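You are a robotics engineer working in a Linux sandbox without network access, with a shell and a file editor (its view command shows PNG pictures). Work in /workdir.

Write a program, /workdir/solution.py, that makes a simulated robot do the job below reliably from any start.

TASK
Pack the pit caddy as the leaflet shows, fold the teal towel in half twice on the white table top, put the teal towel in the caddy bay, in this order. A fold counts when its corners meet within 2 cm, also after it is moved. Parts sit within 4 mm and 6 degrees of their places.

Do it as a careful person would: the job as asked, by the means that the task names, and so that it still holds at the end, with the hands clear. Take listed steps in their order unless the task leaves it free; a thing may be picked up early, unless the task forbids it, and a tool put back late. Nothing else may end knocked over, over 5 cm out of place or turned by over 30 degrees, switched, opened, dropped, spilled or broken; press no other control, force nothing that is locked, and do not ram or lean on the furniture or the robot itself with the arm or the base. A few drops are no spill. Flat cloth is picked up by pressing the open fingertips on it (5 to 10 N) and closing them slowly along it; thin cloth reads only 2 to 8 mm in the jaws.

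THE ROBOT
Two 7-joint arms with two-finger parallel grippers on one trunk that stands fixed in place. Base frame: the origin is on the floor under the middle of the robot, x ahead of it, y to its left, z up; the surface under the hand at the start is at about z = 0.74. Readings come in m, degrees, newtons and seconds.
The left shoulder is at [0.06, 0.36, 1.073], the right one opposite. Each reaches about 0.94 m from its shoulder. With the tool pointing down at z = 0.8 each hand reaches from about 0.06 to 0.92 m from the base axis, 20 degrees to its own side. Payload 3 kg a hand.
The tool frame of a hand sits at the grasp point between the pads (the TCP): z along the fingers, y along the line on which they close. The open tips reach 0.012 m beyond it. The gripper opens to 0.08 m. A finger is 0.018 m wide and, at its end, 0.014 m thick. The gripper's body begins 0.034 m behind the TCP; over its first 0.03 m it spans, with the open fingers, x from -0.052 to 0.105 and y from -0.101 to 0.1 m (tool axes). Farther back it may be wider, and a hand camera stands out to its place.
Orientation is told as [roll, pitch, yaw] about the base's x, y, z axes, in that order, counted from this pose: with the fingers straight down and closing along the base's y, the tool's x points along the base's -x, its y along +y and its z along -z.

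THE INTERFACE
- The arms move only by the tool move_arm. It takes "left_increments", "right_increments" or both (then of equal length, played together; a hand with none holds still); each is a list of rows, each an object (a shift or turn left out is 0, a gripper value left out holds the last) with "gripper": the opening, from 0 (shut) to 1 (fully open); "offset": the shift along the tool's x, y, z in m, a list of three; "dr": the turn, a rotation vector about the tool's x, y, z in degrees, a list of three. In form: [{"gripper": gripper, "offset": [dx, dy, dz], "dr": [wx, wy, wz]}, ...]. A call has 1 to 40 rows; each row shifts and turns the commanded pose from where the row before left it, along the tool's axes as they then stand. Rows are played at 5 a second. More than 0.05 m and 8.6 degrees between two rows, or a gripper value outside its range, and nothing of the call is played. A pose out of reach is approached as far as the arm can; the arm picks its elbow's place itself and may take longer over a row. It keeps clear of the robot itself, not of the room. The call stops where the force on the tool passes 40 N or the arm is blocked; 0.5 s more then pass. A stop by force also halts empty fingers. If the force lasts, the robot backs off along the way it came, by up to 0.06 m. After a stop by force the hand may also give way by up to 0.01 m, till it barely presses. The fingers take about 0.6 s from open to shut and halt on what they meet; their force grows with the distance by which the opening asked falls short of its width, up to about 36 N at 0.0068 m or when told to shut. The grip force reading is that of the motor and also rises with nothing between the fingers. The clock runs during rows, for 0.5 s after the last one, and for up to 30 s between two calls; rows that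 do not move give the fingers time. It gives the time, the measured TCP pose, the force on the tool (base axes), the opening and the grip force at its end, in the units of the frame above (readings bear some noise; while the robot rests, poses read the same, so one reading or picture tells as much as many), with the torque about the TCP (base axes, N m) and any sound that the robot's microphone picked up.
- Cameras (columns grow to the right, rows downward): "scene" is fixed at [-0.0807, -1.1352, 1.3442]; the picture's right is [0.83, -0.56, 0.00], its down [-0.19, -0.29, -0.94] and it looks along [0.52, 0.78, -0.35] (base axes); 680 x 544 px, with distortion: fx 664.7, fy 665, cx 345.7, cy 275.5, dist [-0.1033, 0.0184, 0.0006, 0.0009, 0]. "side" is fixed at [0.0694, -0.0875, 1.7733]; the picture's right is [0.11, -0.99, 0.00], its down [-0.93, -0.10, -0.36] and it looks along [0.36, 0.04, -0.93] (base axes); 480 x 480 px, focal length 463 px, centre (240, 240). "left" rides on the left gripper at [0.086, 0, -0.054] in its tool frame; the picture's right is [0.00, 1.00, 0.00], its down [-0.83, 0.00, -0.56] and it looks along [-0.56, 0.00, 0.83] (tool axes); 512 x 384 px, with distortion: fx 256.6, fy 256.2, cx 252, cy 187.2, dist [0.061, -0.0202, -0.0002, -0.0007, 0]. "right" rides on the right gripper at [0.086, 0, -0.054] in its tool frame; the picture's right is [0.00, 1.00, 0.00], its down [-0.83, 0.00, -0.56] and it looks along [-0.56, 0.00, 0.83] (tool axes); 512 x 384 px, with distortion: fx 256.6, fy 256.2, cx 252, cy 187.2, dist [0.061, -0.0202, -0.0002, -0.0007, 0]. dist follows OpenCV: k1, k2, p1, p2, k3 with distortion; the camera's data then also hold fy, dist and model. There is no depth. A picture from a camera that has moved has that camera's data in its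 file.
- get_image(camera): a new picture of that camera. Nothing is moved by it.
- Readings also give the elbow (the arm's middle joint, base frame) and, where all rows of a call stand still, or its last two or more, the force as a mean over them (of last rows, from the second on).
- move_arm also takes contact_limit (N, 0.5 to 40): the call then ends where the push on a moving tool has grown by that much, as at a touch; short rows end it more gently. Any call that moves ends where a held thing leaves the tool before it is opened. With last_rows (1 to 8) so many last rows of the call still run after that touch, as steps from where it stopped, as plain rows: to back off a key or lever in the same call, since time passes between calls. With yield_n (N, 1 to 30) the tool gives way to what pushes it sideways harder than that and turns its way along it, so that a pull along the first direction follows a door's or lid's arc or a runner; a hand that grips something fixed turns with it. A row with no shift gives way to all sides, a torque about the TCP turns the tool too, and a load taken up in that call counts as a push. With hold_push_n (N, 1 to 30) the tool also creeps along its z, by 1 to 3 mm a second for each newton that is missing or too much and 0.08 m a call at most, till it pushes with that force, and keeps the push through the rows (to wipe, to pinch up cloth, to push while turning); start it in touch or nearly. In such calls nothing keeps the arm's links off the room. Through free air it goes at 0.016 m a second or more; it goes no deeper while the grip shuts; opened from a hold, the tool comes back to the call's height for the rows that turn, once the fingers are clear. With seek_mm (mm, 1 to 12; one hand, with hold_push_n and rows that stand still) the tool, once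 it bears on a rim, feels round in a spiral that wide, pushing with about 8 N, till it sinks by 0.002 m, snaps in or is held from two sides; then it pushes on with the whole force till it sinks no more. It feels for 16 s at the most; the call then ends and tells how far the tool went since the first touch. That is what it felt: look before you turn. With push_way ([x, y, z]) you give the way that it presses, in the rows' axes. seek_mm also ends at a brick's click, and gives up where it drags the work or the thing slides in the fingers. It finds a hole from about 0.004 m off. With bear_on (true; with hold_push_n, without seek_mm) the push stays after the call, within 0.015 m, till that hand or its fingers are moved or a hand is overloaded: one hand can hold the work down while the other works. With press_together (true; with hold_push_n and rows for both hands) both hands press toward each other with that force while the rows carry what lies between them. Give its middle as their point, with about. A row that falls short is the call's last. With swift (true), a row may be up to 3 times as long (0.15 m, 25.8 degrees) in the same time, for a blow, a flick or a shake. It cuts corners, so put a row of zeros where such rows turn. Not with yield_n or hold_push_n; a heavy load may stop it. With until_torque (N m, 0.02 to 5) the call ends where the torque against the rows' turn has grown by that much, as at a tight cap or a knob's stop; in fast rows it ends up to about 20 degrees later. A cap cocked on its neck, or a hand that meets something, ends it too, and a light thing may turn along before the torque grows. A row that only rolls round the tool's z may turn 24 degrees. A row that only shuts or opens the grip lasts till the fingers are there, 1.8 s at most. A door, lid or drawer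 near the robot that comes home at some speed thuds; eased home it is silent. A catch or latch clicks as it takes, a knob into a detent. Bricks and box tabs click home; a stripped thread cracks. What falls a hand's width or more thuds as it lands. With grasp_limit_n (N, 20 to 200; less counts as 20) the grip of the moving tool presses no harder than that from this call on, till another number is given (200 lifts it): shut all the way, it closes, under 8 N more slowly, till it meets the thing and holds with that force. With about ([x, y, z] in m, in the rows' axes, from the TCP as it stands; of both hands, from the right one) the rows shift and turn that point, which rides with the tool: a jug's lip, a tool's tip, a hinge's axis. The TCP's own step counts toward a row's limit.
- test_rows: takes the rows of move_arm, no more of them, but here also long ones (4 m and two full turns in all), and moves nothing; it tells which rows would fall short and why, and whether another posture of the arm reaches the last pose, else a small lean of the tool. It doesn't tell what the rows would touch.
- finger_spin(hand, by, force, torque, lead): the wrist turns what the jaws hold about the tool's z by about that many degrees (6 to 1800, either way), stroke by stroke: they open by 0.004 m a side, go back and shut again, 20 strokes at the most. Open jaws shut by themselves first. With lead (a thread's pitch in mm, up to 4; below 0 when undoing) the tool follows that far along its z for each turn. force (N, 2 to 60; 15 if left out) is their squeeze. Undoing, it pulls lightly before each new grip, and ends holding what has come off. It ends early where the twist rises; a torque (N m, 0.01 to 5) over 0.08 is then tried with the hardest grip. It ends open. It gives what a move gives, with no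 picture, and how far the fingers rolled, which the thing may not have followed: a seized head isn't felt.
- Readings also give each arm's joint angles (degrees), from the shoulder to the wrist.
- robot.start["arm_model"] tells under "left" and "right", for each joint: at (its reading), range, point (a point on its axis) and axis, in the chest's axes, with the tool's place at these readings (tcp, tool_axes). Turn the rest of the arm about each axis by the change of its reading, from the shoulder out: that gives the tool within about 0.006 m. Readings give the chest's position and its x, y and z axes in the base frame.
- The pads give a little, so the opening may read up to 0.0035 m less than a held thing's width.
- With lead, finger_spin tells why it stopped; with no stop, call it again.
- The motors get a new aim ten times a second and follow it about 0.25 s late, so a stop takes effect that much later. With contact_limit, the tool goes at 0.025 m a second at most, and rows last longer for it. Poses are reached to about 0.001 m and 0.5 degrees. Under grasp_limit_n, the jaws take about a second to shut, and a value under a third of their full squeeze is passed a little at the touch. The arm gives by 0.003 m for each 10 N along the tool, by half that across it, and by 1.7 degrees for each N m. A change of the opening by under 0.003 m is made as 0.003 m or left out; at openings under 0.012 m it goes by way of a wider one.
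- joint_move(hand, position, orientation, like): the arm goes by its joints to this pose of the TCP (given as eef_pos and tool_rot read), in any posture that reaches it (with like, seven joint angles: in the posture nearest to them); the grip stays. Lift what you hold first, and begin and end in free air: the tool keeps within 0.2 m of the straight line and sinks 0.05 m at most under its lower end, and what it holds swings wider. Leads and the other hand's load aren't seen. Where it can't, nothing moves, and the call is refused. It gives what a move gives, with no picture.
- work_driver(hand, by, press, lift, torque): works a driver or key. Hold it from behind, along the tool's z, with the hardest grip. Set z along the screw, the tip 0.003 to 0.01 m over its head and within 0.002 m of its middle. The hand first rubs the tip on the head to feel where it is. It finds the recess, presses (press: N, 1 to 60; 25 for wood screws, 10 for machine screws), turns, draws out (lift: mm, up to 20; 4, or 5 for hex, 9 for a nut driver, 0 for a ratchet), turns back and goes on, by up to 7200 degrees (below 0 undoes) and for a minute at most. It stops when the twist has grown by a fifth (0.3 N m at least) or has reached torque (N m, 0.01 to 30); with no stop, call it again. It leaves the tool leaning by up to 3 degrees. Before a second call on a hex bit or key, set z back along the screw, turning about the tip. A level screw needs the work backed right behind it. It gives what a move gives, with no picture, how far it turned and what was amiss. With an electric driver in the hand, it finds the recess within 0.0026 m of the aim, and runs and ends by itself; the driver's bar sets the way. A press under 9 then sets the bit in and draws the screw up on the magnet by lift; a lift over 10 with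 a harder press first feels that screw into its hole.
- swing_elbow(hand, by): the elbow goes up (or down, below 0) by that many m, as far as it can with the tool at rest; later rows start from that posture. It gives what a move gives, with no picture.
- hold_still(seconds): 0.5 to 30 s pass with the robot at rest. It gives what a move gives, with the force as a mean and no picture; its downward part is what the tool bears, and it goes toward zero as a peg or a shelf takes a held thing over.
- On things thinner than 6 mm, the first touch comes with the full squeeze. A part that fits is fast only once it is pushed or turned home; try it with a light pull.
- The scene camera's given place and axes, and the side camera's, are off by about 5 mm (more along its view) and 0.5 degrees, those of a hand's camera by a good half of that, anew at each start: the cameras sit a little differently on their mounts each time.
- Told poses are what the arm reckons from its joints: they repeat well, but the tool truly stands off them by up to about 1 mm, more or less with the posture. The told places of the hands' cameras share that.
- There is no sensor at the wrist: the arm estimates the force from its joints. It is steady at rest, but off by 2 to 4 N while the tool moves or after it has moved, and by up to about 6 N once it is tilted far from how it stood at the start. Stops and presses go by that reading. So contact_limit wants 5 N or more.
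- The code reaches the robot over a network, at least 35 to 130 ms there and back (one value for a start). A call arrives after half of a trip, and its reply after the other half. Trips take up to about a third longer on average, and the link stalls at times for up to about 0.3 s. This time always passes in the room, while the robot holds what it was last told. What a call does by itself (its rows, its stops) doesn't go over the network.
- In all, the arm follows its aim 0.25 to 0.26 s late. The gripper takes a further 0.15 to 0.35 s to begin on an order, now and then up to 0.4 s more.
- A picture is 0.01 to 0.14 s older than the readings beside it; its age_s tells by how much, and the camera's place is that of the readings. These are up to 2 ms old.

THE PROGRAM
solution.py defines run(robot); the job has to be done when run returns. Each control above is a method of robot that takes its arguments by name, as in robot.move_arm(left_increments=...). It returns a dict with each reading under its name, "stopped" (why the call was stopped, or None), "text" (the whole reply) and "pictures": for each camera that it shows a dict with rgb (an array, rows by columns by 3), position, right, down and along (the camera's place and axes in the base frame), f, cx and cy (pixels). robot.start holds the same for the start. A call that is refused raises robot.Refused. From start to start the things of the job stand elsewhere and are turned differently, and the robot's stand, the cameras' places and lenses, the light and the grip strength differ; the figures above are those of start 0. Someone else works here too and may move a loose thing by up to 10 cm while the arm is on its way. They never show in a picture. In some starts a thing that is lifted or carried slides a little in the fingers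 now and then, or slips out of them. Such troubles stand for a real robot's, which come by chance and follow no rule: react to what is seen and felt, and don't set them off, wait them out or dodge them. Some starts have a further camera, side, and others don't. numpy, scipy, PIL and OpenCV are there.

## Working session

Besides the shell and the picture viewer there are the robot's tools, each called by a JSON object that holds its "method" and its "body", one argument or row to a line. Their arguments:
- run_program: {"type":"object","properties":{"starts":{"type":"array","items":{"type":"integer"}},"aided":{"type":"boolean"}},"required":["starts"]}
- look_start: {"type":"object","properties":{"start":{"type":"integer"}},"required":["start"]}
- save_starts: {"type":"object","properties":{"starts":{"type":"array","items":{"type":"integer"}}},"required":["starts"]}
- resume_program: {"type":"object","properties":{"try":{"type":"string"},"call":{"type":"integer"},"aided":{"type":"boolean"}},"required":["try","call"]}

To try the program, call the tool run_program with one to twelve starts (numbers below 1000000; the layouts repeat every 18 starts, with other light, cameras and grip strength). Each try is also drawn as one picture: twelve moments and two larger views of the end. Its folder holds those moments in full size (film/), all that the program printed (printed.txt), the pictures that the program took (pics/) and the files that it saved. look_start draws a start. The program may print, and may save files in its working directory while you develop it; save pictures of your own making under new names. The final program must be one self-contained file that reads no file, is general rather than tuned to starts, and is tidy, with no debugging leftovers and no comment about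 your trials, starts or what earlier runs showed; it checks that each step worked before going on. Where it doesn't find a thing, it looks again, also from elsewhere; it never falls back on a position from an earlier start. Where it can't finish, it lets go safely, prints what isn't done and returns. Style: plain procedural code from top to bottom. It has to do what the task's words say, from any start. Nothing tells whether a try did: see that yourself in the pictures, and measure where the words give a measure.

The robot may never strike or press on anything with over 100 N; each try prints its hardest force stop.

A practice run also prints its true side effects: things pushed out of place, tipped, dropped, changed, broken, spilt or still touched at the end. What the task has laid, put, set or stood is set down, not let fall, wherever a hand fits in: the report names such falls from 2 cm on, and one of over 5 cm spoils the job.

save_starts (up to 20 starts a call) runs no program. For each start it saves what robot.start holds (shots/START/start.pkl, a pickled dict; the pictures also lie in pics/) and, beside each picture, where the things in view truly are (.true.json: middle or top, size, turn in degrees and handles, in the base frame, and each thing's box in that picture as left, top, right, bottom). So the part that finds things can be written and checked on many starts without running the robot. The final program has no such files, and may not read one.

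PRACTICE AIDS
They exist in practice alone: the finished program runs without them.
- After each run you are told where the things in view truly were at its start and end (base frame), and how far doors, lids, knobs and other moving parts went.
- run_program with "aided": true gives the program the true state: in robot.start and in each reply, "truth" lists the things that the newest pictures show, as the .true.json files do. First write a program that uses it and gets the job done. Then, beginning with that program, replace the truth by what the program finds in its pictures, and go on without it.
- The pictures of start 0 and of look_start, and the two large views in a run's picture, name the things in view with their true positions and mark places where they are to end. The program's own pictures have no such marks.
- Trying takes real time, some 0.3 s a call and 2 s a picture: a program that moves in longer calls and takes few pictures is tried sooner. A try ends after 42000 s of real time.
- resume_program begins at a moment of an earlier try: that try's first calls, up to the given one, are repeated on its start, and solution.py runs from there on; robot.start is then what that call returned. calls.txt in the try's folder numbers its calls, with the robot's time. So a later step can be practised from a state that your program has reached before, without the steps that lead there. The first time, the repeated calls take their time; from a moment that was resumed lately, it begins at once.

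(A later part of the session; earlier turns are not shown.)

{"method": "run_program", "body": {
  "starts": [0,1,2,3,4,6,7,9,11,14,15,16],
  "aided": true
}}

```text
start 0: the program ran to its end; ended at 1078 s after 632 calls; force stops 0; side effects: none; picture: runs/055_start0/film.png
truly, at the start (base frame, m): white dish wheel middle [0.401, -0.104, 0.752], turned -163.0 degrees; white dish wheel middle [0.381, -0.009, 0.752], turned -73.0 degrees; white dish wheel middle [0.522, -0.069, 0.752], turned 60.0 degrees; white dish wheel middle [0.614, -0.023, 0.752], turned -75.0 degrees; red oil bottle middle [0.305, -0.12, 0.784], turned 99.0 degrees; yellow oil bottle middle [0.663, 0.083, 0.784], turned 179.0 degrees; green oil bottle middle [0.4, -0.232, 0.784], turned -148.0 degrees; purple oil bottle middle [0.53, -0.155, 0.784], turned -168.0 degrees; short race pack middle [0.52, -0.224, 0.788], turned -136.0 degrees; short race pack middle [0.629, -0.112, 0.788], turned -123.0 degrees; teal towel middle [0.697, -0.257, 0.759], its own corners [[0.663, -0.213, 0.744], [0.61, -0.301, 0.741], [0.785, -0.3, 0.741], [0.756, -0.135, 0.741]], 24% lying open; white table top top [0.6, -0.25, 0.74], turned -90.0 degrees; caddy bay top [0.408, 0.18, 0.744], turned -90.0 degrees; leaflet middle [0.795, 0.13, 0.873], turned -88.0 degrees; pit caddy middle [0.46, 0.18, 0.799], turned -90.0 degrees; yellow club t-shirt middle [0.475, -0.608, 0.776], its own corners (two of the hem, then the upper outer ends) [[0.396, -0.607, 0.742], [0.468, -0.597, 0.742], [0.522, -0.7, 0.741], [0.42, -0.525, 0.741]], the middle of its top edge [0.556, -0.62, 0.745], 19% lying open
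truly, at the end (base frame, m): white dish wheel middle [0.554, 0.269, 0.806], turned 148.0 degrees; white dish wheel middle [0.554, 0.27, 0.756], turned -123.0 degrees; white dish wheel middle [0.554, 0.27, 0.781], turned -140.0 degrees; white dish wheel middle [0.553, 0.269, 0.831], turned -24.0 degrees; red oil bottle middle [0.528, 0.21, 0.788], turned 38.0 degrees; yellow oil bottle middle [0.58, 0.21, 0.788], turned 118.0 degrees; green oil bottle middle [0.528, 0.079, 0.788], turned -118.0 degrees; purple oil bottle middle [0.58, 0.08, 0.788], turned 163.0 degrees; short race pack middle [0.555, 0.124, 0.792], turned 90.0 degrees; short race pack middle [0.554, 0.165, 0.792], turned -90.0 degrees; teal towel middle [0.562, -0.199, 0.743], its own corners [[0.358, -0.153, 0.747], [0.368, -0.153, 0.741], [0.71, -0.348, 0.741], [0.696, -0.345, 0.758]], 51% lying open; white table top top [0.6, -0.25, 0.74], turned -90.0 degrees; caddy bay top [0.408, 0.181, 0.744], turned -90.0 degrees; yellow club t-shirt middle [0.475, -0.608, 0.776], its own corners (two of the hem, then the upper outer ends) [[0.396, -0.607, 0.742], [0.468, -0.597, 0.742], [0.522, -0.7, 0.741], [0.42, -0.525, 0.741]], the middle of its top edge [0.556, -0.62, 0.745], 19% lying open; pit caddy middle [0.46, 0.181, 0.799], turned -90.0 degrees
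Not done: the towel could not be folded neatly
calls 632 looks 131 filled 10

start 1: the program ran to its end; ended at 1227 s after 776 calls; force stops 0; side effects: none; picture: runs/055_start1/film.png
truly, at the start (base frame, m): white dish wheel middle [0.515, -0.218, 0.752], turned -180.0 degrees; white dish wheel middle [0.469, -0.124, 0.752], turned 89.0 degrees; white dish wheel middle [0.521, -0.01, 0.752], turned -90.0 degrees; white dish wheel middle [0.652, -0.022, 0.752], turned -81.0 degrees; red oil bottle middle [0.382, -0.054, 0.784], turned -61.0 degrees; yellow oil bottle middle [0.382, -0.173, 0.784], turned -147.0 degrees; green oil bottle middle [0.448, 0.004, 0.784], turned -86.0 degrees; purple oil bottle middle [0.561, -0.125, 0.784], turned -164.0 degrees; short race pack middle [0.573, -0.072, 0.788], turned -86.0 degrees; short race pack middle [0.631, -0.129, 0.788], turned -75.0 degrees; teal towel middle [0.695, -0.261, 0.761], its own corners [[0.682, -0.237, 0.748], [0.612, -0.302, 0.741], [0.818, -0.304, 0.741], [0.729, -0.178, 0.741]], 24% lying open; white table top top [0.6, -0.25, 0.74], turned -90.0 degrees; caddy bay top [0.408, 0.18, 0.744], turned -90.0 degrees; leaflet middle [0.811, 0.11, 0.873], turned -89.0 degrees; pit caddy middle [0.46, 0.18, 0.799], turned -90.0 degrees; yellow club t-shirt middle [0.475, -0.608, 0.776], its own corners (two of the hem, then the upper outer ends) [[0.396, -0.608, 0.742], [0.467, -0.597, 0.742], [0.522, -0.7, 0.741], [0.42, -0.525, 0.741]], the middle of its top edge [0.556, -0.62, 0.745], 19% lying open
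truly, at the end (base frame, m): white dish wheel middle [0.554, 0.268, 0.756], turned -69.0 degrees; white dish wheel middle [0.554, 0.268, 0.831], turned -90.0 degrees; white dish wheel middle [0.554, 0.267, 0.781], turned 111.0 degrees; white dish wheel middle [0.554, 0.268, 0.806], turned 20.0 degrees; red oil bottle middle [0.528, 0.208, 0.788], turned -131.0 degrees; yellow oil bottle middle [0.581, 0.209, 0.788], turned 155.0 degrees; green oil bottle middle [0.528, 0.078, 0.788], turned -55.0 degrees; purple oil bottle middle [0.58, 0.078, 0.788], turned 166.0 degrees; short race pack middle [0.555, 0.164, 0.792], turned -90.0 degrees; short race pack middle [0.554, 0.122, 0.792], turned -90.0 degrees; teal towel middle [0.41, 0.18, 0.748], its own corners [[0.469, 0.089, 0.745], [0.466, 0.082, 0.745], [0.473, 0.082, 0.749], [0.473, 0.091, 0.765]], 27% lying open; white table top top [0.6, -0.25, 0.74], turned -90.0 degrees; caddy bay top [0.408, 0.18, 0.744], turned -90.0 degrees; yellow club t-shirt middle [0.475, -0.608, 0.776], its own corners (two of the hem, then the upper outer ends) [[0.396, -0.608, 0.742], [0.467, -0.597, 0.742], [0.522, -0.7, 0.741], [0.42, -0.525, 0.741]], the middle of its top edge [0.556, -0.62, 0.745], 19% lying open; pit caddy middle [0.46, 0.18, 0.799], turned -90.0 degrees
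calls 776 looks 162 filled 10

start 2: the program ran to its end; ended at 1264 s after 827 calls; force stops 0; side effects: none; picture: runs/055_start2/film.png
truly, at the start (base frame, m): white dish wheel middle [0.253, -0.037, 0.752], turned -6.0 degrees; white dish wheel middle [0.348, 0.006, 0.752], turned -29.0 degrees; white dish wheel middle [0.458, 0.005, 0.752], turned -83.0 degrees; white dish wheel middle [0.624, -0.046, 0.752], turned -88.0 degrees; red oil bottle middle [0.318, -0.192, 0.784], turned 82.0 degrees; yellow oil bottle middle [0.515, -0.079, 0.784], turned -96.0 degrees; green oil bottle middle [0.353, -0.1, 0.784], turned -170.0 degrees; purple oil bottle middle [0.503, -0.134, 0.784], turned -153.0 degrees; short race pack middle [0.44, -0.071, 0.788], turned -86.0 degrees; short race pack middle [0.593, -0.113, 0.788], turned -96.0 degrees; teal towel middle [0.676, -0.183, 0.762], its own corners [[0.639, -0.149, 0.741], [0.561, -0.23, 0.743], [0.774, -0.243, 0.741], [0.74, -0.051, 0.741]], 28% lying open; white table top top [0.55, -0.2, 0.74], turned -90.0 degrees; caddy bay top [0.358, 0.23, 0.744], turned -90.0 degrees; leaflet middle [0.717, 0.21, 0.873], turned -90.0 degrees; pit caddy middle [0.41, 0.23, 0.799], turned -90.0 degrees; yellow club t-shirt middle [0.425, -0.558, 0.776], its own corners (two of the hem, then the upper outer ends) [[0.346, -0.558, 0.742], [0.417, -0.547, 0.742], [0.472, -0.65, 0.741], [0.37, -0.475, 0.741]], the middle of its top edge [0.506, -0.57, 0.745], 19% lying open
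truly, at the end (base frame, m): white dish wheel middle [0.505, 0.318, 0.781], turned 78.0 degrees; white dish wheel middle [0.506, 0.318, 0.806], turned -150.0 degrees; white dish wheel middle [0.506, 0.318, 0.756], turned 123.0 degrees; white dish wheel middle [0.506, 0.317, 0.831], turned -121.0 degrees; red oil bottle middle [0.479, 0.258, 0.788], turned 25.0 degrees; yellow oil bottle middle [0.531, 0.258, 0.788], turned -157.0 degrees; green oil bottle middle [0.479, 0.127, 0.788], turned -139.0 degrees; purple oil bottle middle [0.531, 0.128, 0.788], turned -133.0 degrees; short race pack middle [0.505, 0.172, 0.792], turned -90.0 degrees; short race pack middle [0.505, 0.214, 0.792], turned -90.0 degrees; teal towel middle [0.597, -0.232, 0.745], its own corners [[0.784, -0.282, 0.766], [0.651, -0.425, 0.757], [0.384, -0.159, 0.743], [0.529, -0.059, 0.741]], 75% lying open; white table top top [0.55, -0.2, 0.74], turned -90.0 degrees; caddy bay top [0.359, 0.23, 0.744], turned -90.0 degrees; yellow club t-shirt middle [0.425, -0.558, 0.776], its own corners (two of the hem, then the upper outer ends) [[0.346, -0.558, 0.742], [0.417, -0.547, 0.742], [0.472, -0.65, 0.741], [0.37, -0.475, 0.741]], the middle of its top edge [0.506, -0.57, 0.745], 19% lying open; pit caddy middle [0.411, 0.23, 0.799], turned -90.0 degrees; leaflet middle [0.717, 0.21, 0.873], turned -90.0 degrees
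Not done: the towel could not be folded neatly
calls 827 looks 197 filled 10

start 3: the program ran to its end; ended at 763 s after 512 calls; force stops 0; side effects: none; picture: runs/055_start3/film.png
truly, at the start (base frame, m): white dish wheel middle [0.324, 0.259, 0.752], turned 71.0 degrees; white dish wheel middle [0.341, 0.036, 0.752], turned -105.0 degrees; white dish wheel middle [0.495, 0.265, 0.752], turned -89.0 degrees; white dish wheel middle [0.536, 0.076, 0.752], turned 88.0 degrees; red oil bottle middle [0.393, 0.187, 0.784], turned -41.0 degrees; yellow oil bottle middle [0.658, 0.223, 0.784], turned -70.0 degrees; green oil bottle middle [0.428, 0.277, 0.784], turned 68.0 degrees; purple oil bottle middle [0.583, 0.223, 0.784], turned -142.0 degrees; short race pack middle [0.647, 0.335, 0.788], turned -14.0 degrees; short race pack middle [0.46, 0.141, 0.788], turned -29.0 degrees; teal towel middle [0.721, 0.013, 0.76], its own corners [[0.698, 0.044, 0.741], [0.654, -0.048, 0.741], [0.838, -0.044, 0.741], [0.827, 0.133, 0.741]], 29% lying open; white table top top [0.6, 0.05, 0.74], turned -90.0 degrees; caddy bay top [0.408, 0.48, 0.744], turned -90.0 degrees; pit caddy middle [0.46, 0.48, 0.799], turned -90.0 degrees; leaflet middle [0.802, 0.409, 0.873], turned -86.0 degrees; yellow club t-shirt middle [0.475, -0.308, 0.776], its own corners (two of the hem, then the upper outer ends) [[0.396, -0.308, 0.742], [0.467, -0.297, 0.742], [0.522, -0.4, 0.741], [0.42, -0.225, 0.741]], the middle of its top edge [0.556, -0.32, 0.745], 19% lying open
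truly, at the end (base frame, m): white dish wheel middle [0.553, 0.569, 0.831], turned 91.0 degrees; white dish wheel middle [0.552, 0.569, 0.781], turned -135.0 degrees; white dish wheel middle [0.552, 0.569, 0.806], turned -128.0 degrees; white dish wheel middle [0.553, 0.57, 0.756], turned 65.0 degrees; red oil bottle middle [0.527, 0.509, 0.788], turned 19.0 degrees; yellow oil bottle middle [0.579, 0.509, 0.788], turned -129.0 degrees; green oil bottle middle [0.528, 0.379, 0.788], turned 99.0 degrees; purple oil bottle middle [0.579, 0.38, 0.788], turned -171.0 degrees; short race pack middle [0.553, 0.466, 0.792], turned -89.0 degrees; short race pack middle [0.553, 0.424, 0.792], turned -90.0 degrees; teal towel middle [0.37, -0.048, 0.753], its own corners [[0.419, -0.175, 0.755], [0.352, -0.089, 0.743], [0.457, 0.101, 0.751], [0.444, 0.118, 0.753]], 32% lying open; white table top top [0.6, 0.05, 0.74], turned -90.0 degrees; caddy bay top [0.407, 0.481, 0.744], turned -90.0 degrees; folded yellow club t-shirt middle [0.455, -0.585, 0.771], turned -89.0 degrees; pit caddy middle [0.459, 0.481, 0.799], turned -90.0 degrees; folded yellow club t-shirt middle [0.465, -0.581, 0.75], turned -91.0 degrees
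Not done: the towel could not be folded neatly
calls 512 looks 127 filled 10

start 4: the program ran to its end; ended at 1074 s after 634 calls; force stops 0; side effects: none; picture: runs/055_start4/film.png
truly, at the start (base frame, m): white dish wheel middle [0.347, -0.02, 0.752], turned -97.0 degrees; white dish wheel middle [0.487, -0.239, 0.752], turned 129.0 degrees; white dish wheel middle [0.332, -0.153, 0.752], turned -160.0 degrees; white dish wheel middle [0.64, -0.014, 0.752], turned -97.0 degrees; red oil bottle middle [0.31, -0.278, 0.784], turned -51.0 degrees; yellow oil bottle middle [0.508, -0.072, 0.784], turned -110.0 degrees; green oil bottle middle [0.584, -0.165, 0.784], turned 45.0 degrees; purple oil bottle middle [0.422, -0.038, 0.784], turned -125.0 degrees; short race pack middle [0.51, -0.151, 0.788], turned -51.0 degrees; short race pack middle [0.611, -0.101, 0.788], turned -67.0 degrees; teal towel middle [0.688, -0.259, 0.761], its own corners [[0.653, -0.229, 0.745], [0.602, -0.322, 0.741], [0.797, -0.298, 0.741], [0.754, -0.135, 0.741]], 24% lying open; white table top top [0.6, -0.25, 0.74], turned -90.0 degrees; caddy bay top [0.408, 0.18, 0.744], turned -90.0 degrees; leaflet middle [0.795, 0.109, 0.873], turned -87.0 degrees; pit caddy middle [0.46, 0.18, 0.799], turned -90.0 degrees; yellow club t-shirt middle [0.475, -0.608, 0.776], its own corners (two of the hem, then the upper outer ends) [[0.396, -0.607, 0.742], [0.468, -0.597, 0.742], [0.522, -0.7, 0.741], [0.42, -0.525, 0.741]], the middle of its top edge [0.556, -0.62, 0.745], 19% lying open
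truly, at the end (base frame, m): white dish wheel middle [0.552, 0.269, 0.756], turned -47.0 degrees; white dish wheel middle [0.551, 0.269, 0.806], turned -70.0 degrees; white dish wheel middle [0.551, 0.268, 0.781], turned 150.0 degrees; white dish wheel middle [0.551, 0.269, 0.831], turned 83.0 degrees; red oil bottle middle [0.525, 0.209, 0.788], turned -109.0 degrees; yellow oil bottle middle [0.578, 0.209, 0.788], turned -169.0 degrees; green oil bottle middle [0.526, 0.079, 0.788], turned 76.0 degrees; purple oil bottle middle [0.579, 0.079, 0.788], turned -154.0 degrees; short race pack middle [0.552, 0.123, 0.792], turned -90.0 degrees; short race pack middle [0.552, 0.165, 0.792], turned -89.0 degrees; teal towel middle [0.462, -0.26, 0.748], its own corners [[0.389, -0.055, 0.746], [0.528, -0.174, 0.747], [0.608, -0.355, 0.782], [0.531, -0.386, 0.745]], 38% lying open; white table top top [0.6, -0.25, 0.74], turned -90.0 degrees; caddy bay top [0.406, 0.18, 0.744], turned -90.0 degrees; yellow club t-shirt middle [0.475, -0.608, 0.776], its own corners (two of the hem, then the upper outer ends) [[0.396, -0.607, 0.742], [0.468, -0.597, 0.742], [0.522, -0.7, 0.741], [0.42, -0.525, 0.741]], the middle of its top edge [0.556, -0.62, 0.745], 19% lying open; pit caddy middle [0.458, 0.18, 0.799], turned -90.0 degrees
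Not done: the towel could not be folded neatly
calls 634 looks 135 filled 10

start 6: the program ran to its end; ended at 617 s after 492 calls; force stops 0; side effects: none; picture: runs/055_start6/film.png
truly, at the start (base frame, m): white dish wheel middle [0.278, 0.251, 0.752], turned -173.0 degrees; white dish wheel middle [0.381, 0.017, 0.752], turned -110.0 degrees; white dish wheel middle [0.485, 0.247, 0.752], turned -66.0 degrees; white dish wheel middle [0.587, 0.241, 0.752], turned 130.0 degrees; red oil bottle middle [0.557, 0.166, 0.784], turned -55.0 degrees; yellow oil bottle middle [0.313, 0.175, 0.784], turned -91.0 degrees; green oil bottle middle [0.271, 0.078, 0.784], turned -43.0 degrees; purple oil bottle middle [0.408, 0.255, 0.784], turned 175.0 degrees; short race pack middle [0.418, 0.138, 0.788], turned 116.0 degrees; short race pack middle [0.495, 0.117, 0.788], turned 79.0 degrees; teal towel middle [0.688, 0.023, 0.763], its own corners [[0.676, 0.065, 0.75], [0.6, -0.009, 0.741], [0.793, -0.041, 0.741], [0.768, 0.109, 0.749]], 22% lying open; white table top top [0.55, 0.0, 0.74], turned -90.0 degrees; caddy bay top [0.358, 0.43, 0.744], turned -90.0 degrees; pit caddy middle [0.41, 0.43, 0.799], turned -90.0 degrees; leaflet middle [0.759, 0.371, 0.873], turned -88.0 degrees; yellow club t-shirt middle [0.425, -0.358, 0.776], its own corners (two of the hem, then the upper outer ends) [[0.346, -0.358, 0.742], [0.417, -0.347, 0.742], [0.472, -0.45, 0.741], [0.37, -0.275, 0.741]], the middle of its top edge [0.506, -0.37, 0.745], 19% lying open
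truly, at the end (base frame, m): white dish wheel middle [0.501, 0.517, 0.806], turned 129.0 degrees; white dish wheel middle [0.501, 0.518, 0.756], turned 180.0 degrees; white dish wheel middle [0.501, 0.517, 0.781], turned -66.0 degrees; white dish wheel middle [0.501, 0.517, 0.831], turned 130.0 degrees; red oil bottle middle [0.475, 0.457, 0.788], turned 5.0 degrees; yellow oil bottle middle [0.527, 0.457, 0.788], turned -150.0 degrees; green oil bottle middle [0.475, 0.327, 0.788], turned -73.0 degrees; purple oil bottle middle [0.527, 0.327, 0.788], turned 145.0 degrees; short race pack middle [0.501, 0.414, 0.792], turned 89.0 degrees; short race pack middle [0.501, 0.371, 0.792], turned 90.0 degrees; teal towel middle [0.688, 0.023, 0.763], its own corners [[0.676, 0.065, 0.75], [0.6, -0.009, 0.741], [0.793, -0.041, 0.741], [0.768, 0.109, 0.749]], 22% lying open; white table top top [0.55, 0.0, 0.74], turned -90.0 degrees; caddy bay top [0.355, 0.429, 0.744], turned -90.0 degrees; folded yellow club t-shirt middle [0.405, -0.635, 0.771], turned -89.0 degrees; pit caddy middle [0.407, 0.429, 0.799], turned -90.0 degrees; yellow club t-shirt middle [0.425, -0.358, 0.776], its own corners (two of the hem, then the upper outer ends) [[0.346, -0.358, 0.742], [0.417, -0.347, 0.742], [0.472, -0.45, 0.741], [0.37, -0.275, 0.741]], the middle of its top edge [0.506, -0.37, 0.745], 19% lying open
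Not done: the towel could not be folded neatly
calls 492 looks 124 filled 10

start 7: the program ran to its end; ended at 390 s after 282 calls; force stops 0; side effects: none; picture: runs/055_start7/film.png
truly, at the start (base frame, m): white dish wheel middle [0.388, -0.04, 0.752], turned -7.0 degrees; white dish wheel middle [0.509, 0.066, 0.752], turned -89.0 degrees; white dish wheel middle [0.515, 0.143, 0.752], turned -90.0 degrees; white dish wheel middle [0.645, 0.116, 0.752], turned -108.0 degrees; red oil bottle middle [0.329, 0.058, 0.784], turned -132.0 degrees; yellow oil bottle middle [0.411, 0.067, 0.784], turned -82.0 degrees; green oil bottle middle [0.318, -0.052, 0.784], turned 125.0 degrees; purple oil bottle middle [0.359, 0.16, 0.784], turned 107.0 degrees; short race pack middle [0.537, -0.004, 0.788], turned -1.0 degrees; short race pack middle [0.632, 0.033, 0.788], turned -63.0 degrees; teal towel middle [0.69, -0.136, 0.759], its own corners [[0.665, -0.106, 0.741], [0.63, -0.191, 0.741], [0.811, -0.177, 0.741], [0.748, -0.001, 0.741]], 27% lying open; white table top top [0.6, -0.1, 0.74], turned -90.0 degrees; caddy bay top [0.408, 0.33, 0.744], turned -90.0 degrees; pit caddy middle [0.46, 0.33, 0.799], turned -90.0 degrees; leaflet middle [0.799, 0.327, 0.873], turned -89.0 degrees; yellow club t-shirt middle [0.475, -0.458, 0.776], its own corners (two of the hem, then the upper outer ends) [[0.396, -0.458, 0.742], [0.467, -0.447, 0.742], [0.522, -0.55, 0.741], [0.42, -0.375, 0.741]], the middle of its top edge [0.556, -0.47, 0.745], 19% lying open
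truly, at the end (base frame, m): white dish wheel middle [0.553, 0.418, 0.781], turned -17.0 degrees; white dish wheel middle [0.553, 0.418, 0.831], turned 98.0 degrees; white dish wheel middle [0.553, 0.418, 0.806], turned 120.0 degrees; white dish wheel middle [0.553, 0.418, 0.756], turned 12.0 degrees; red oil bottle middle [0.329, 0.058, 0.784], turned -132.0 degrees; yellow oil bottle middle [0.411, 0.067, 0.784], turned -82.0 degrees; green oil bottle middle [0.318, -0.052, 0.784], turned 125.0 degrees; purple oil bottle middle [0.359, 0.16, 0.784], turned 107.0 degrees; short race pack middle [0.553, 0.314, 0.792], turned -90.0 degrees; short race pack middle [0.546, 0.04, 0.763], turned -93.0 degrees; teal towel middle [0.69, -0.136, 0.759], its own corners [[0.665, -0.106, 0.741], [0.63, -0.191, 0.741], [0.811, -0.177, 0.741], [0.748, -0.001, 0.741]], 27% lying open; white table top top [0.6, -0.1, 0.74], turned -90.0 degrees; caddy bay top [0.407, 0.33, 0.744], turned -90.0 degrees; yellow club t-shirt middle [0.475, -0.458, 0.776], its own corners (two of the hem, then the upper outer ends) [[0.396, -0.458, 0.742], [0.467, -0.447, 0.742], [0.522, -0.55, 0.741], [0.42, -0.375, 0.741]], the middle of its top edge [0.556, -0.47, 0.745], 19% lying open; pit caddy middle [0.459, 0.33, 0.799], turned -90.0 degrees; folded yellow club t-shirt middle [0.455, -0.735, 0.771], turned -89.0 degrees
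Not done: a blue pack could not be packed
calls 282 looks 77 filled 5

start 9: the program ran to its end; ended at 1167 s after 742 calls; force stops 3, the hardest at 40 N; side effects: none; picture: runs/055_start9/film.png
truly, at the start (base frame, m): white dish wheel middle [0.271, 0.147, 0.752], turned -86.0 degrees; white dish wheel middle [0.394, 0.13, 0.752], turned -109.0 degrees; white dish wheel middle [0.595, 0.062, 0.752], turned -1.0 degrees; white dish wheel middle [0.485, 0.068, 0.752], turned -14.0 degrees; red oil bottle middle [0.324, 0.05, 0.784], turned 107.0 degrees; yellow oil bottle middle [0.343, -0.082, 0.784], turned -135.0 degrees; green oil bottle middle [0.599, 0.227, 0.784], turned -31.0 degrees; purple oil bottle middle [0.398, 0.052, 0.784], turned -70.0 degrees; short race pack middle [0.519, -0.044, 0.788], turned -52.0 degrees; short race pack middle [0.424, -0.026, 0.788], turned -128.0 degrees; teal towel middle [0.687, -0.143, 0.761], its own corners [[0.659, -0.113, 0.741], [0.605, -0.196, 0.743], [0.79, -0.18, 0.741], [0.752, -0.027, 0.754]], 25% lying open; white table top top [0.55, -0.1, 0.74], turned -90.0 degrees; caddy bay top [0.358, 0.33, 0.744], turned -90.0 degrees; leaflet middle [0.736, 0.327, 0.873], turned -90.0 degrees; pit caddy middle [0.41, 0.33, 0.799], turned -90.0 degrees
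truly, at the end (base frame, m): white dish wheel middle [0.503, 0.417, 0.831], turned -95.0 degrees; white dish wheel middle [0.504, 0.418, 0.806], turned 110.0 degrees; white dish wheel middle [0.503, 0.417, 0.781], turned 159.0 degrees; white dish wheel middle [0.503, 0.417, 0.756], turned -144.0 degrees; red oil bottle middle [0.477, 0.357, 0.788], turned 168.0 degrees; yellow oil bottle middle [0.529, 0.357, 0.788], turned 164.0 degrees; green oil bottle middle [0.477, 0.227, 0.788], turned -4.0 degrees; purple oil bottle middle [0.529, 0.227, 0.788], turned -100.0 degrees; short race pack middle [0.503, 0.272, 0.792], turned -90.0 degrees; short race pack middle [0.503, 0.314, 0.792], turned -90.0 degrees; teal towel middle [0.38, -0.217, 0.754], its own corners [[0.27, -0.11, 0.754], [0.355, -0.235, 0.746], [0.558, -0.218, 0.741], [0.42, -0.162, 0.747]], 28% lying open; white table top top [0.55, -0.1, 0.74], turned -90.0 degrees; caddy bay top [0.357, 0.329, 0.744], turned -90.0 degrees; yellow club t-shirt middle [0.425, -0.458, 0.776], its own corners (two of the hem, then the upper outer ends) [[0.346, -0.458, 0.742], [0.417, -0.447, 0.742], [0.472, -0.55, 0.741], [0.37, -0.375, 0.741]], the middle of its top edge [0.506, -0.47, 0.745], 19% lying open; pit caddy middle [0.409, 0.329, 0.799], turned -90.0 degrees; folded yellow club t-shirt middle [0.405, -0.735, 0.771], turned -89.0 degrees
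Not done: the towel could not be folded neatly
calls 742 looks 163 filled 10

start 11: the program ran to its end; ended at 673 s after 482 calls; force stops 0; side effects: none; picture: runs/055_start11/film.png
truly, at the start (base frame, m): white dish wheel middle [0.384, 0.012, 0.752], turned 94.0 degrees; white dish wheel middle [0.437, 0.091, 0.752], turned -93.0 degrees; white dish wheel middle [0.514, 0.101, 0.752], turned -94.0 degrees; white dish wheel middle [0.604, 0.095, 0.752], turned -81.0 degrees; red oil bottle middle [0.31, 0.01, 0.784], turned -149.0 degrees; yellow oil bottle middle [0.504, -0.112, 0.784], turned 153.0 degrees; green oil bottle middle [0.474, 0.025, 0.784], turned -156.0 degrees; purple oil bottle middle [0.457, -0.034, 0.784], turned 149.0 degrees; short race pack middle [0.428, -0.099, 0.788], turned 48.0 degrees; short race pack middle [0.661, 0.0, 0.788], turned 100.0 degrees; teal towel middle [0.662, -0.182, 0.76], its own corners [[0.639, -0.18, 0.743], [0.604, -0.267, 0.741], [0.761, -0.153, 0.741], [0.641, -0.077, 0.741]], 23% lying open; white table top top [0.6, -0.15, 0.74], turned -90.0 degrees; caddy bay top [0.408, 0.28, 0.744], turned -90.0 degrees; pit caddy middle [0.46, 0.28, 0.799], turned -90.0 degrees; leaflet middle [0.794, 0.246, 0.873], turned -89.0 degrees
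truly, at the end (base frame, m): white dish wheel middle [0.556, 0.368, 0.806], turned -81.0 degrees; white dish wheel middle [0.557, 0.368, 0.831], turned 130.0 degrees; white dish wheel middle [0.557, 0.368, 0.756], turned 122.0 degrees; white dish wheel middle [0.558, 0.368, 0.781], turned 62.0 degrees; red oil bottle middle [0.494, 0.025, 0.784], turned 70.0 degrees; yellow oil bottle middle [0.583, 0.308, 0.788], turned 92.0 degrees; green oil bottle middle [0.53, 0.178, 0.788], turned -127.0 degrees; purple oil bottle middle [0.582, 0.178, 0.788], turned 118.0 degrees; short race pack middle [0.557, 0.222, 0.792], turned 90.0 degrees; short race pack middle [0.556, 0.264, 0.792], turned 90.0 degrees; teal towel middle [0.662, -0.182, 0.76], its own corners [[0.639, -0.18, 0.743], [0.604, -0.267, 0.741], [0.761, -0.153, 0.741], [0.641, -0.077, 0.741]], 23% lying open; white table top top [0.6, -0.15, 0.74], turned -90.0 degrees; caddy bay top [0.411, 0.28, 0.744], turned -90.0 degrees; yellow club t-shirt middle [0.475, -0.508, 0.776], its own corners (two of the hem, then the upper outer ends) [[0.396, -0.507, 0.742], [0.468, -0.497, 0.742], [0.522, -0.6, 0.741], [0.42, -0.425, 0.741]], the middle of its top edge [0.556, -0.52, 0.745], 19% lying open; pit caddy middle [0.463, 0.28, 0.799], turned -90.0 degrees; folded yellow club t-shirt middle [0.455, -0.785, 0.771], turned -89.0 degrees
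Not done: a red bottle could not be packed
calls 482 looks 132 filled 9

start 14: the program ran to its end; ended at 996 s after 626 calls; force stops 0; side effects: none; picture: runs/055_start14/film.png
truly, at the start (base frame, m): white dish wheel middle [0.386, 0.231, 0.752], turned -120.0 degrees; white dish wheel middle [0.473, 0.234, 0.752], turned -90.0 degrees; white dish wheel middle [0.563, 0.197, 0.752], turned 106.0 degrees; white dish wheel middle [0.671, 0.218, 0.752], turned -56.0 degrees; red oil bottle middle [0.379, 0.073, 0.784], turned 82.0 degrees; yellow oil bottle middle [0.438, 0.138, 0.784], turned -163.0 degrees; green oil bottle middle [0.46, 0.082, 0.784], turned 118.0 degrees; purple oil bottle middle [0.727, 0.096, 0.784], turned -166.0 degrees; short race pack middle [0.615, 0.082, 0.788], turned -80.0 degrees; short race pack middle [0.52, 0.119, 0.788], turned -37.0 degrees; teal towel middle [0.726, -0.033, 0.76], its own corners [[0.712, -0.007, 0.741], [0.659, -0.081, 0.741], [0.84, -0.086, 0.741], [0.816, 0.084, 0.742]], 26% lying open; white table top top [0.65, 0.0, 0.74], turned -90.0 degrees; caddy bay top [0.458, 0.43, 0.744], turned -90.0 degrees; pit caddy middle [0.51, 0.43, 0.799], turned -90.0 degrees; leaflet middle [0.849, 0.384, 0.873], turned -90.0 degrees
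truly, at the end (base frame, m): white dish wheel middle [0.601, 0.519, 0.831], turned -109.0 degrees; white dish wheel middle [0.601, 0.519, 0.781], turned -99.0 degrees; white dish wheel middle [0.601, 0.519, 0.756], turned -38.0 degrees; white dish wheel middle [0.601, 0.52, 0.806], turned 125.0 degrees; red oil bottle middle [0.576, 0.458, 0.788], turned 142.0 degrees; yellow oil bottle middle [0.628, 0.46, 0.788], turned 137.0 degrees; green oil bottle middle [0.576, 0.329, 0.788], turned 150.0 degrees; purple oil bottle middle [0.628, 0.329, 0.788], turned 164.0 degrees; short race pack middle [0.603, 0.373, 0.792], turned -90.0 degrees; short race pack middle [0.602, 0.415, 0.792], turned -90.0 degrees; teal towel middle [0.45, 0.018, 0.743], its own corners [[0.51, 0.221, 0.742], [0.493, 0.196, 0.744], [0.504, -0.182, 0.741], [0.509, -0.171, 0.741]], 50% lying open; white table top top [0.65, 0.0, 0.74], turned -90.0 degrees; caddy bay top [0.456, 0.43, 0.744], turned -90.0 degrees; folded yellow club t-shirt middle [0.505, -0.635, 0.771], turned -89.0 degrees; pit caddy middle [0.508, 0.43, 0.799], turned -90.0 degrees; yellow club t-shirt middle [0.525, -0.358, 0.776], its own corners (two of the hem, then the upper outer ends) [[0.446, -0.358, 0.742], [0.517, -0.347, 0.742], [0.572, -0.45, 0.741], [0.47, -0.275, 0.741]], the middle of its top edge [0.606, -0.37, 0.745], 19% lying open
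Not done: the towel could not be folded neatly
calls 626 looks 133 filled 10

start 15: the program ran to its end; ended at 1262 s after 760 calls; force stops 2, the hardest at 50 N; side effects: none; picture: runs/055_start15/film.png
truly, at the start (base frame, m): white dish wheel middle [0.349, 0.021, 0.752], turned -68.0 degrees; white dish wheel middle [0.391, 0.105, 0.752], turned -88.0 degrees; white dish wheel middle [0.47, 0.091, 0.752], turned -99.0 degrees; white dish wheel middle [0.645, -0.02, 0.752], turned -128.0 degrees; red oil bottle middle [0.37, -0.055, 0.784], turned 104.0 degrees; yellow oil bottle middle [0.457, 0.021, 0.784], turned -141.0 degrees; green oil bottle middle [0.541, 0.007, 0.784], turned 154.0 degrees; purple oil bottle middle [0.434, -0.086, 0.784], turned 13.0 degrees; short race pack middle [0.393, -0.154, 0.788], turned 75.0 degrees; short race pack middle [0.547, -0.099, 0.788], turned -170.0 degrees; teal towel middle [0.71, -0.162, 0.762], its own corners [[0.676, -0.138, 0.741], [0.622, -0.22, 0.745], [0.807, -0.205, 0.741], [0.765, -0.031, 0.744]], 26% lying open; white table top top [0.6, -0.15, 0.74], turned -90.0 degrees; caddy bay top [0.408, 0.28, 0.744], turned -90.0 degrees; leaflet middle [0.732, 0.332, 0.873], turned -93.0 degrees; yellow club t-shirt middle [0.475, -0.508, 0.776], its own corners (two of the hem, then the upper outer ends) [[0.396, -0.507, 0.742], [0.468, -0.497, 0.742], [0.522, -0.6, 0.741], [0.42, -0.425, 0.741]], the middle of its top edge [0.556, -0.52, 0.745], 19% lying open; pit caddy middle [0.46, 0.28, 0.799], turned -90.0 degrees
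truly, at the end (base frame, m): white dish wheel middle [0.553, 0.367, 0.756], turned 13.0 degrees; white dish wheel middle [0.554, 0.367, 0.806], turned 82.0 degrees; white dish wheel middle [0.554, 0.368, 0.781], turned -10.0 degrees; white dish wheel middle [0.553, 0.367, 0.831], turned -118.0 degrees; red oil bottle middle [0.528, 0.307, 0.788], turned 34.0 degrees; yellow oil bottle middle [0.579, 0.307, 0.788], turned 157.0 degrees; green oil bottle middle [0.527, 0.177, 0.788], turned -179.0 degrees; purple oil bottle middle [0.578, 0.177, 0.788], turned -18.0 degrees; short race pack middle [0.552, 0.221, 0.792], turned 90.0 degrees; short race pack middle [0.553, 0.263, 0.792], turned 90.0 degrees; teal towel middle [0.643, -0.104, 0.754], its own corners [[0.507, -0.166, 0.754], [0.516, 0.053, 0.742], [0.608, -0.222, 0.741], [0.792, -0.168, 0.741]], 41% lying open; white table top top [0.6, -0.15, 0.74], turned -90.0 degrees; caddy bay top [0.407, 0.28, 0.744], turned -90.0 degrees; yellow club t-shirt middle [0.475, -0.508, 0.776], its own corners (two of the hem, then the upper outer ends) [[0.396, -0.507, 0.742], [0.468, -0.497, 0.742], [0.522, -0.6, 0.741], [0.42, -0.425, 0.741]], the middle of its top edge [0.556, -0.52, 0.745], 19% lying open; pit caddy middle [0.459, 0.28, 0.799], turned -90.0 degrees; leaflet middle [0.732, 0.332, 0.873], turned -93.0 degrees
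Not done: the towel could not be folded neatly
calls 760 looks 164 filled 10

start 16: the program ran to its end; ended at 589 s after 475 calls; force stops 0; side effects: none; picture: runs/055_start16/film.png
truly, at the start (base frame, m): white dish wheel middle [0.381, 0.165, 0.752], turned 51.0 degrees; white dish wheel middle [0.468, 0.181, 0.752], turned -97.0 degrees; white dish wheel middle [0.568, 0.177, 0.752], turned -163.0 degrees; white dish wheel middle [0.666, 0.168, 0.752], turned 26.0 degrees; red oil bottle middle [0.467, -0.007, 0.784], turned -176.0 degrees; yellow oil bottle middle [0.66, 0.095, 0.784], turned 17.0 degrees; green oil bottle middle [0.604, 0.009, 0.784], turned -75.0 degrees; purple oil bottle middle [0.413, -0.031, 0.784], turned -103.0 degrees; short race pack middle [0.44, 0.076, 0.788], turned 119.0 degrees; short race pack middle [0.525, 0.058, 0.788], turned 79.0 degrees; teal towel middle [0.783, -0.041, 0.767], its own corners [[0.753, 0.011, 0.741], [0.677, -0.084, 0.747], [0.868, -0.072, 0.741], [0.831, 0.07, 0.745]], 19% lying open; white table top top [0.65, -0.05, 0.74], turned -90.0 degrees; caddy bay top [0.458, 0.38, 0.744], turned -90.0 degrees; pit caddy middle [0.51, 0.38, 0.799], turned -90.0 degrees; yellow club t-shirt middle [0.525, -0.408, 0.776], its own corners (two of the hem, then the upper outer ends) [[0.446, -0.407, 0.742], [0.518, -0.397, 0.742], [0.572, -0.5, 0.741], [0.47, -0.325, 0.741]], the middle of its top edge [0.606, -0.42, 0.745], 19% lying open; leaflet middle [0.834, 0.378, 0.873], turned -89.0 degrees
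truly, at the end (base frame, m): white dish wheel middle [0.606, 0.469, 0.756], turned -95.0 degrees; white dish wheel middle [0.605, 0.469, 0.831], turned -107.0 degrees; white dish wheel middle [0.605, 0.468, 0.806], turned 145.0 degrees; white dish wheel middle [0.605, 0.469, 0.781], turned 180.0 degrees; red oil bottle middle [0.579, 0.41, 0.788], turned -116.0 degrees; yellow oil bottle middle [0.631, 0.41, 0.788], turned -44.0 degrees; green oil bottle middle [0.579, 0.279, 0.788], turned -45.0 degrees; purple oil bottle middle [0.631, 0.279, 0.788], turned -133.0 degrees; short race pack middle [0.605, 0.365, 0.792], turned 90.0 degrees; short race pack middle [0.605, 0.323, 0.792], turned 90.0 degrees; teal towel middle [0.783, -0.041, 0.767], its own corners [[0.753, 0.011, 0.741], [0.677, -0.084, 0.747], [0.868, -0.072, 0.741], [0.831, 0.07, 0.745]], 19% lying open; white table top top [0.65, -0.05, 0.74], turned -90.0 degrees; caddy bay top [0.459, 0.381, 0.744], turned -90.0 degrees; yellow club t-shirt middle [0.525, -0.408, 0.776], its own corners (two of the hem, then the upper outer ends) [[0.446, -0.407, 0.742], [0.518, -0.397, 0.742], [0.572, -0.5, 0.741], [0.47, -0.325, 0.741]], the middle of its top edge [0.606, -0.42, 0.745], 19% lying open; pit caddy middle [0.511, 0.381, 0.799], turned -90.0 degrees; folded yellow club t-shirt middle [0.505, -0.684, 0.771], turned -89.0 degrees
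Not done: the towel could not be folded neatly
calls 475 looks 129 filled 10
```

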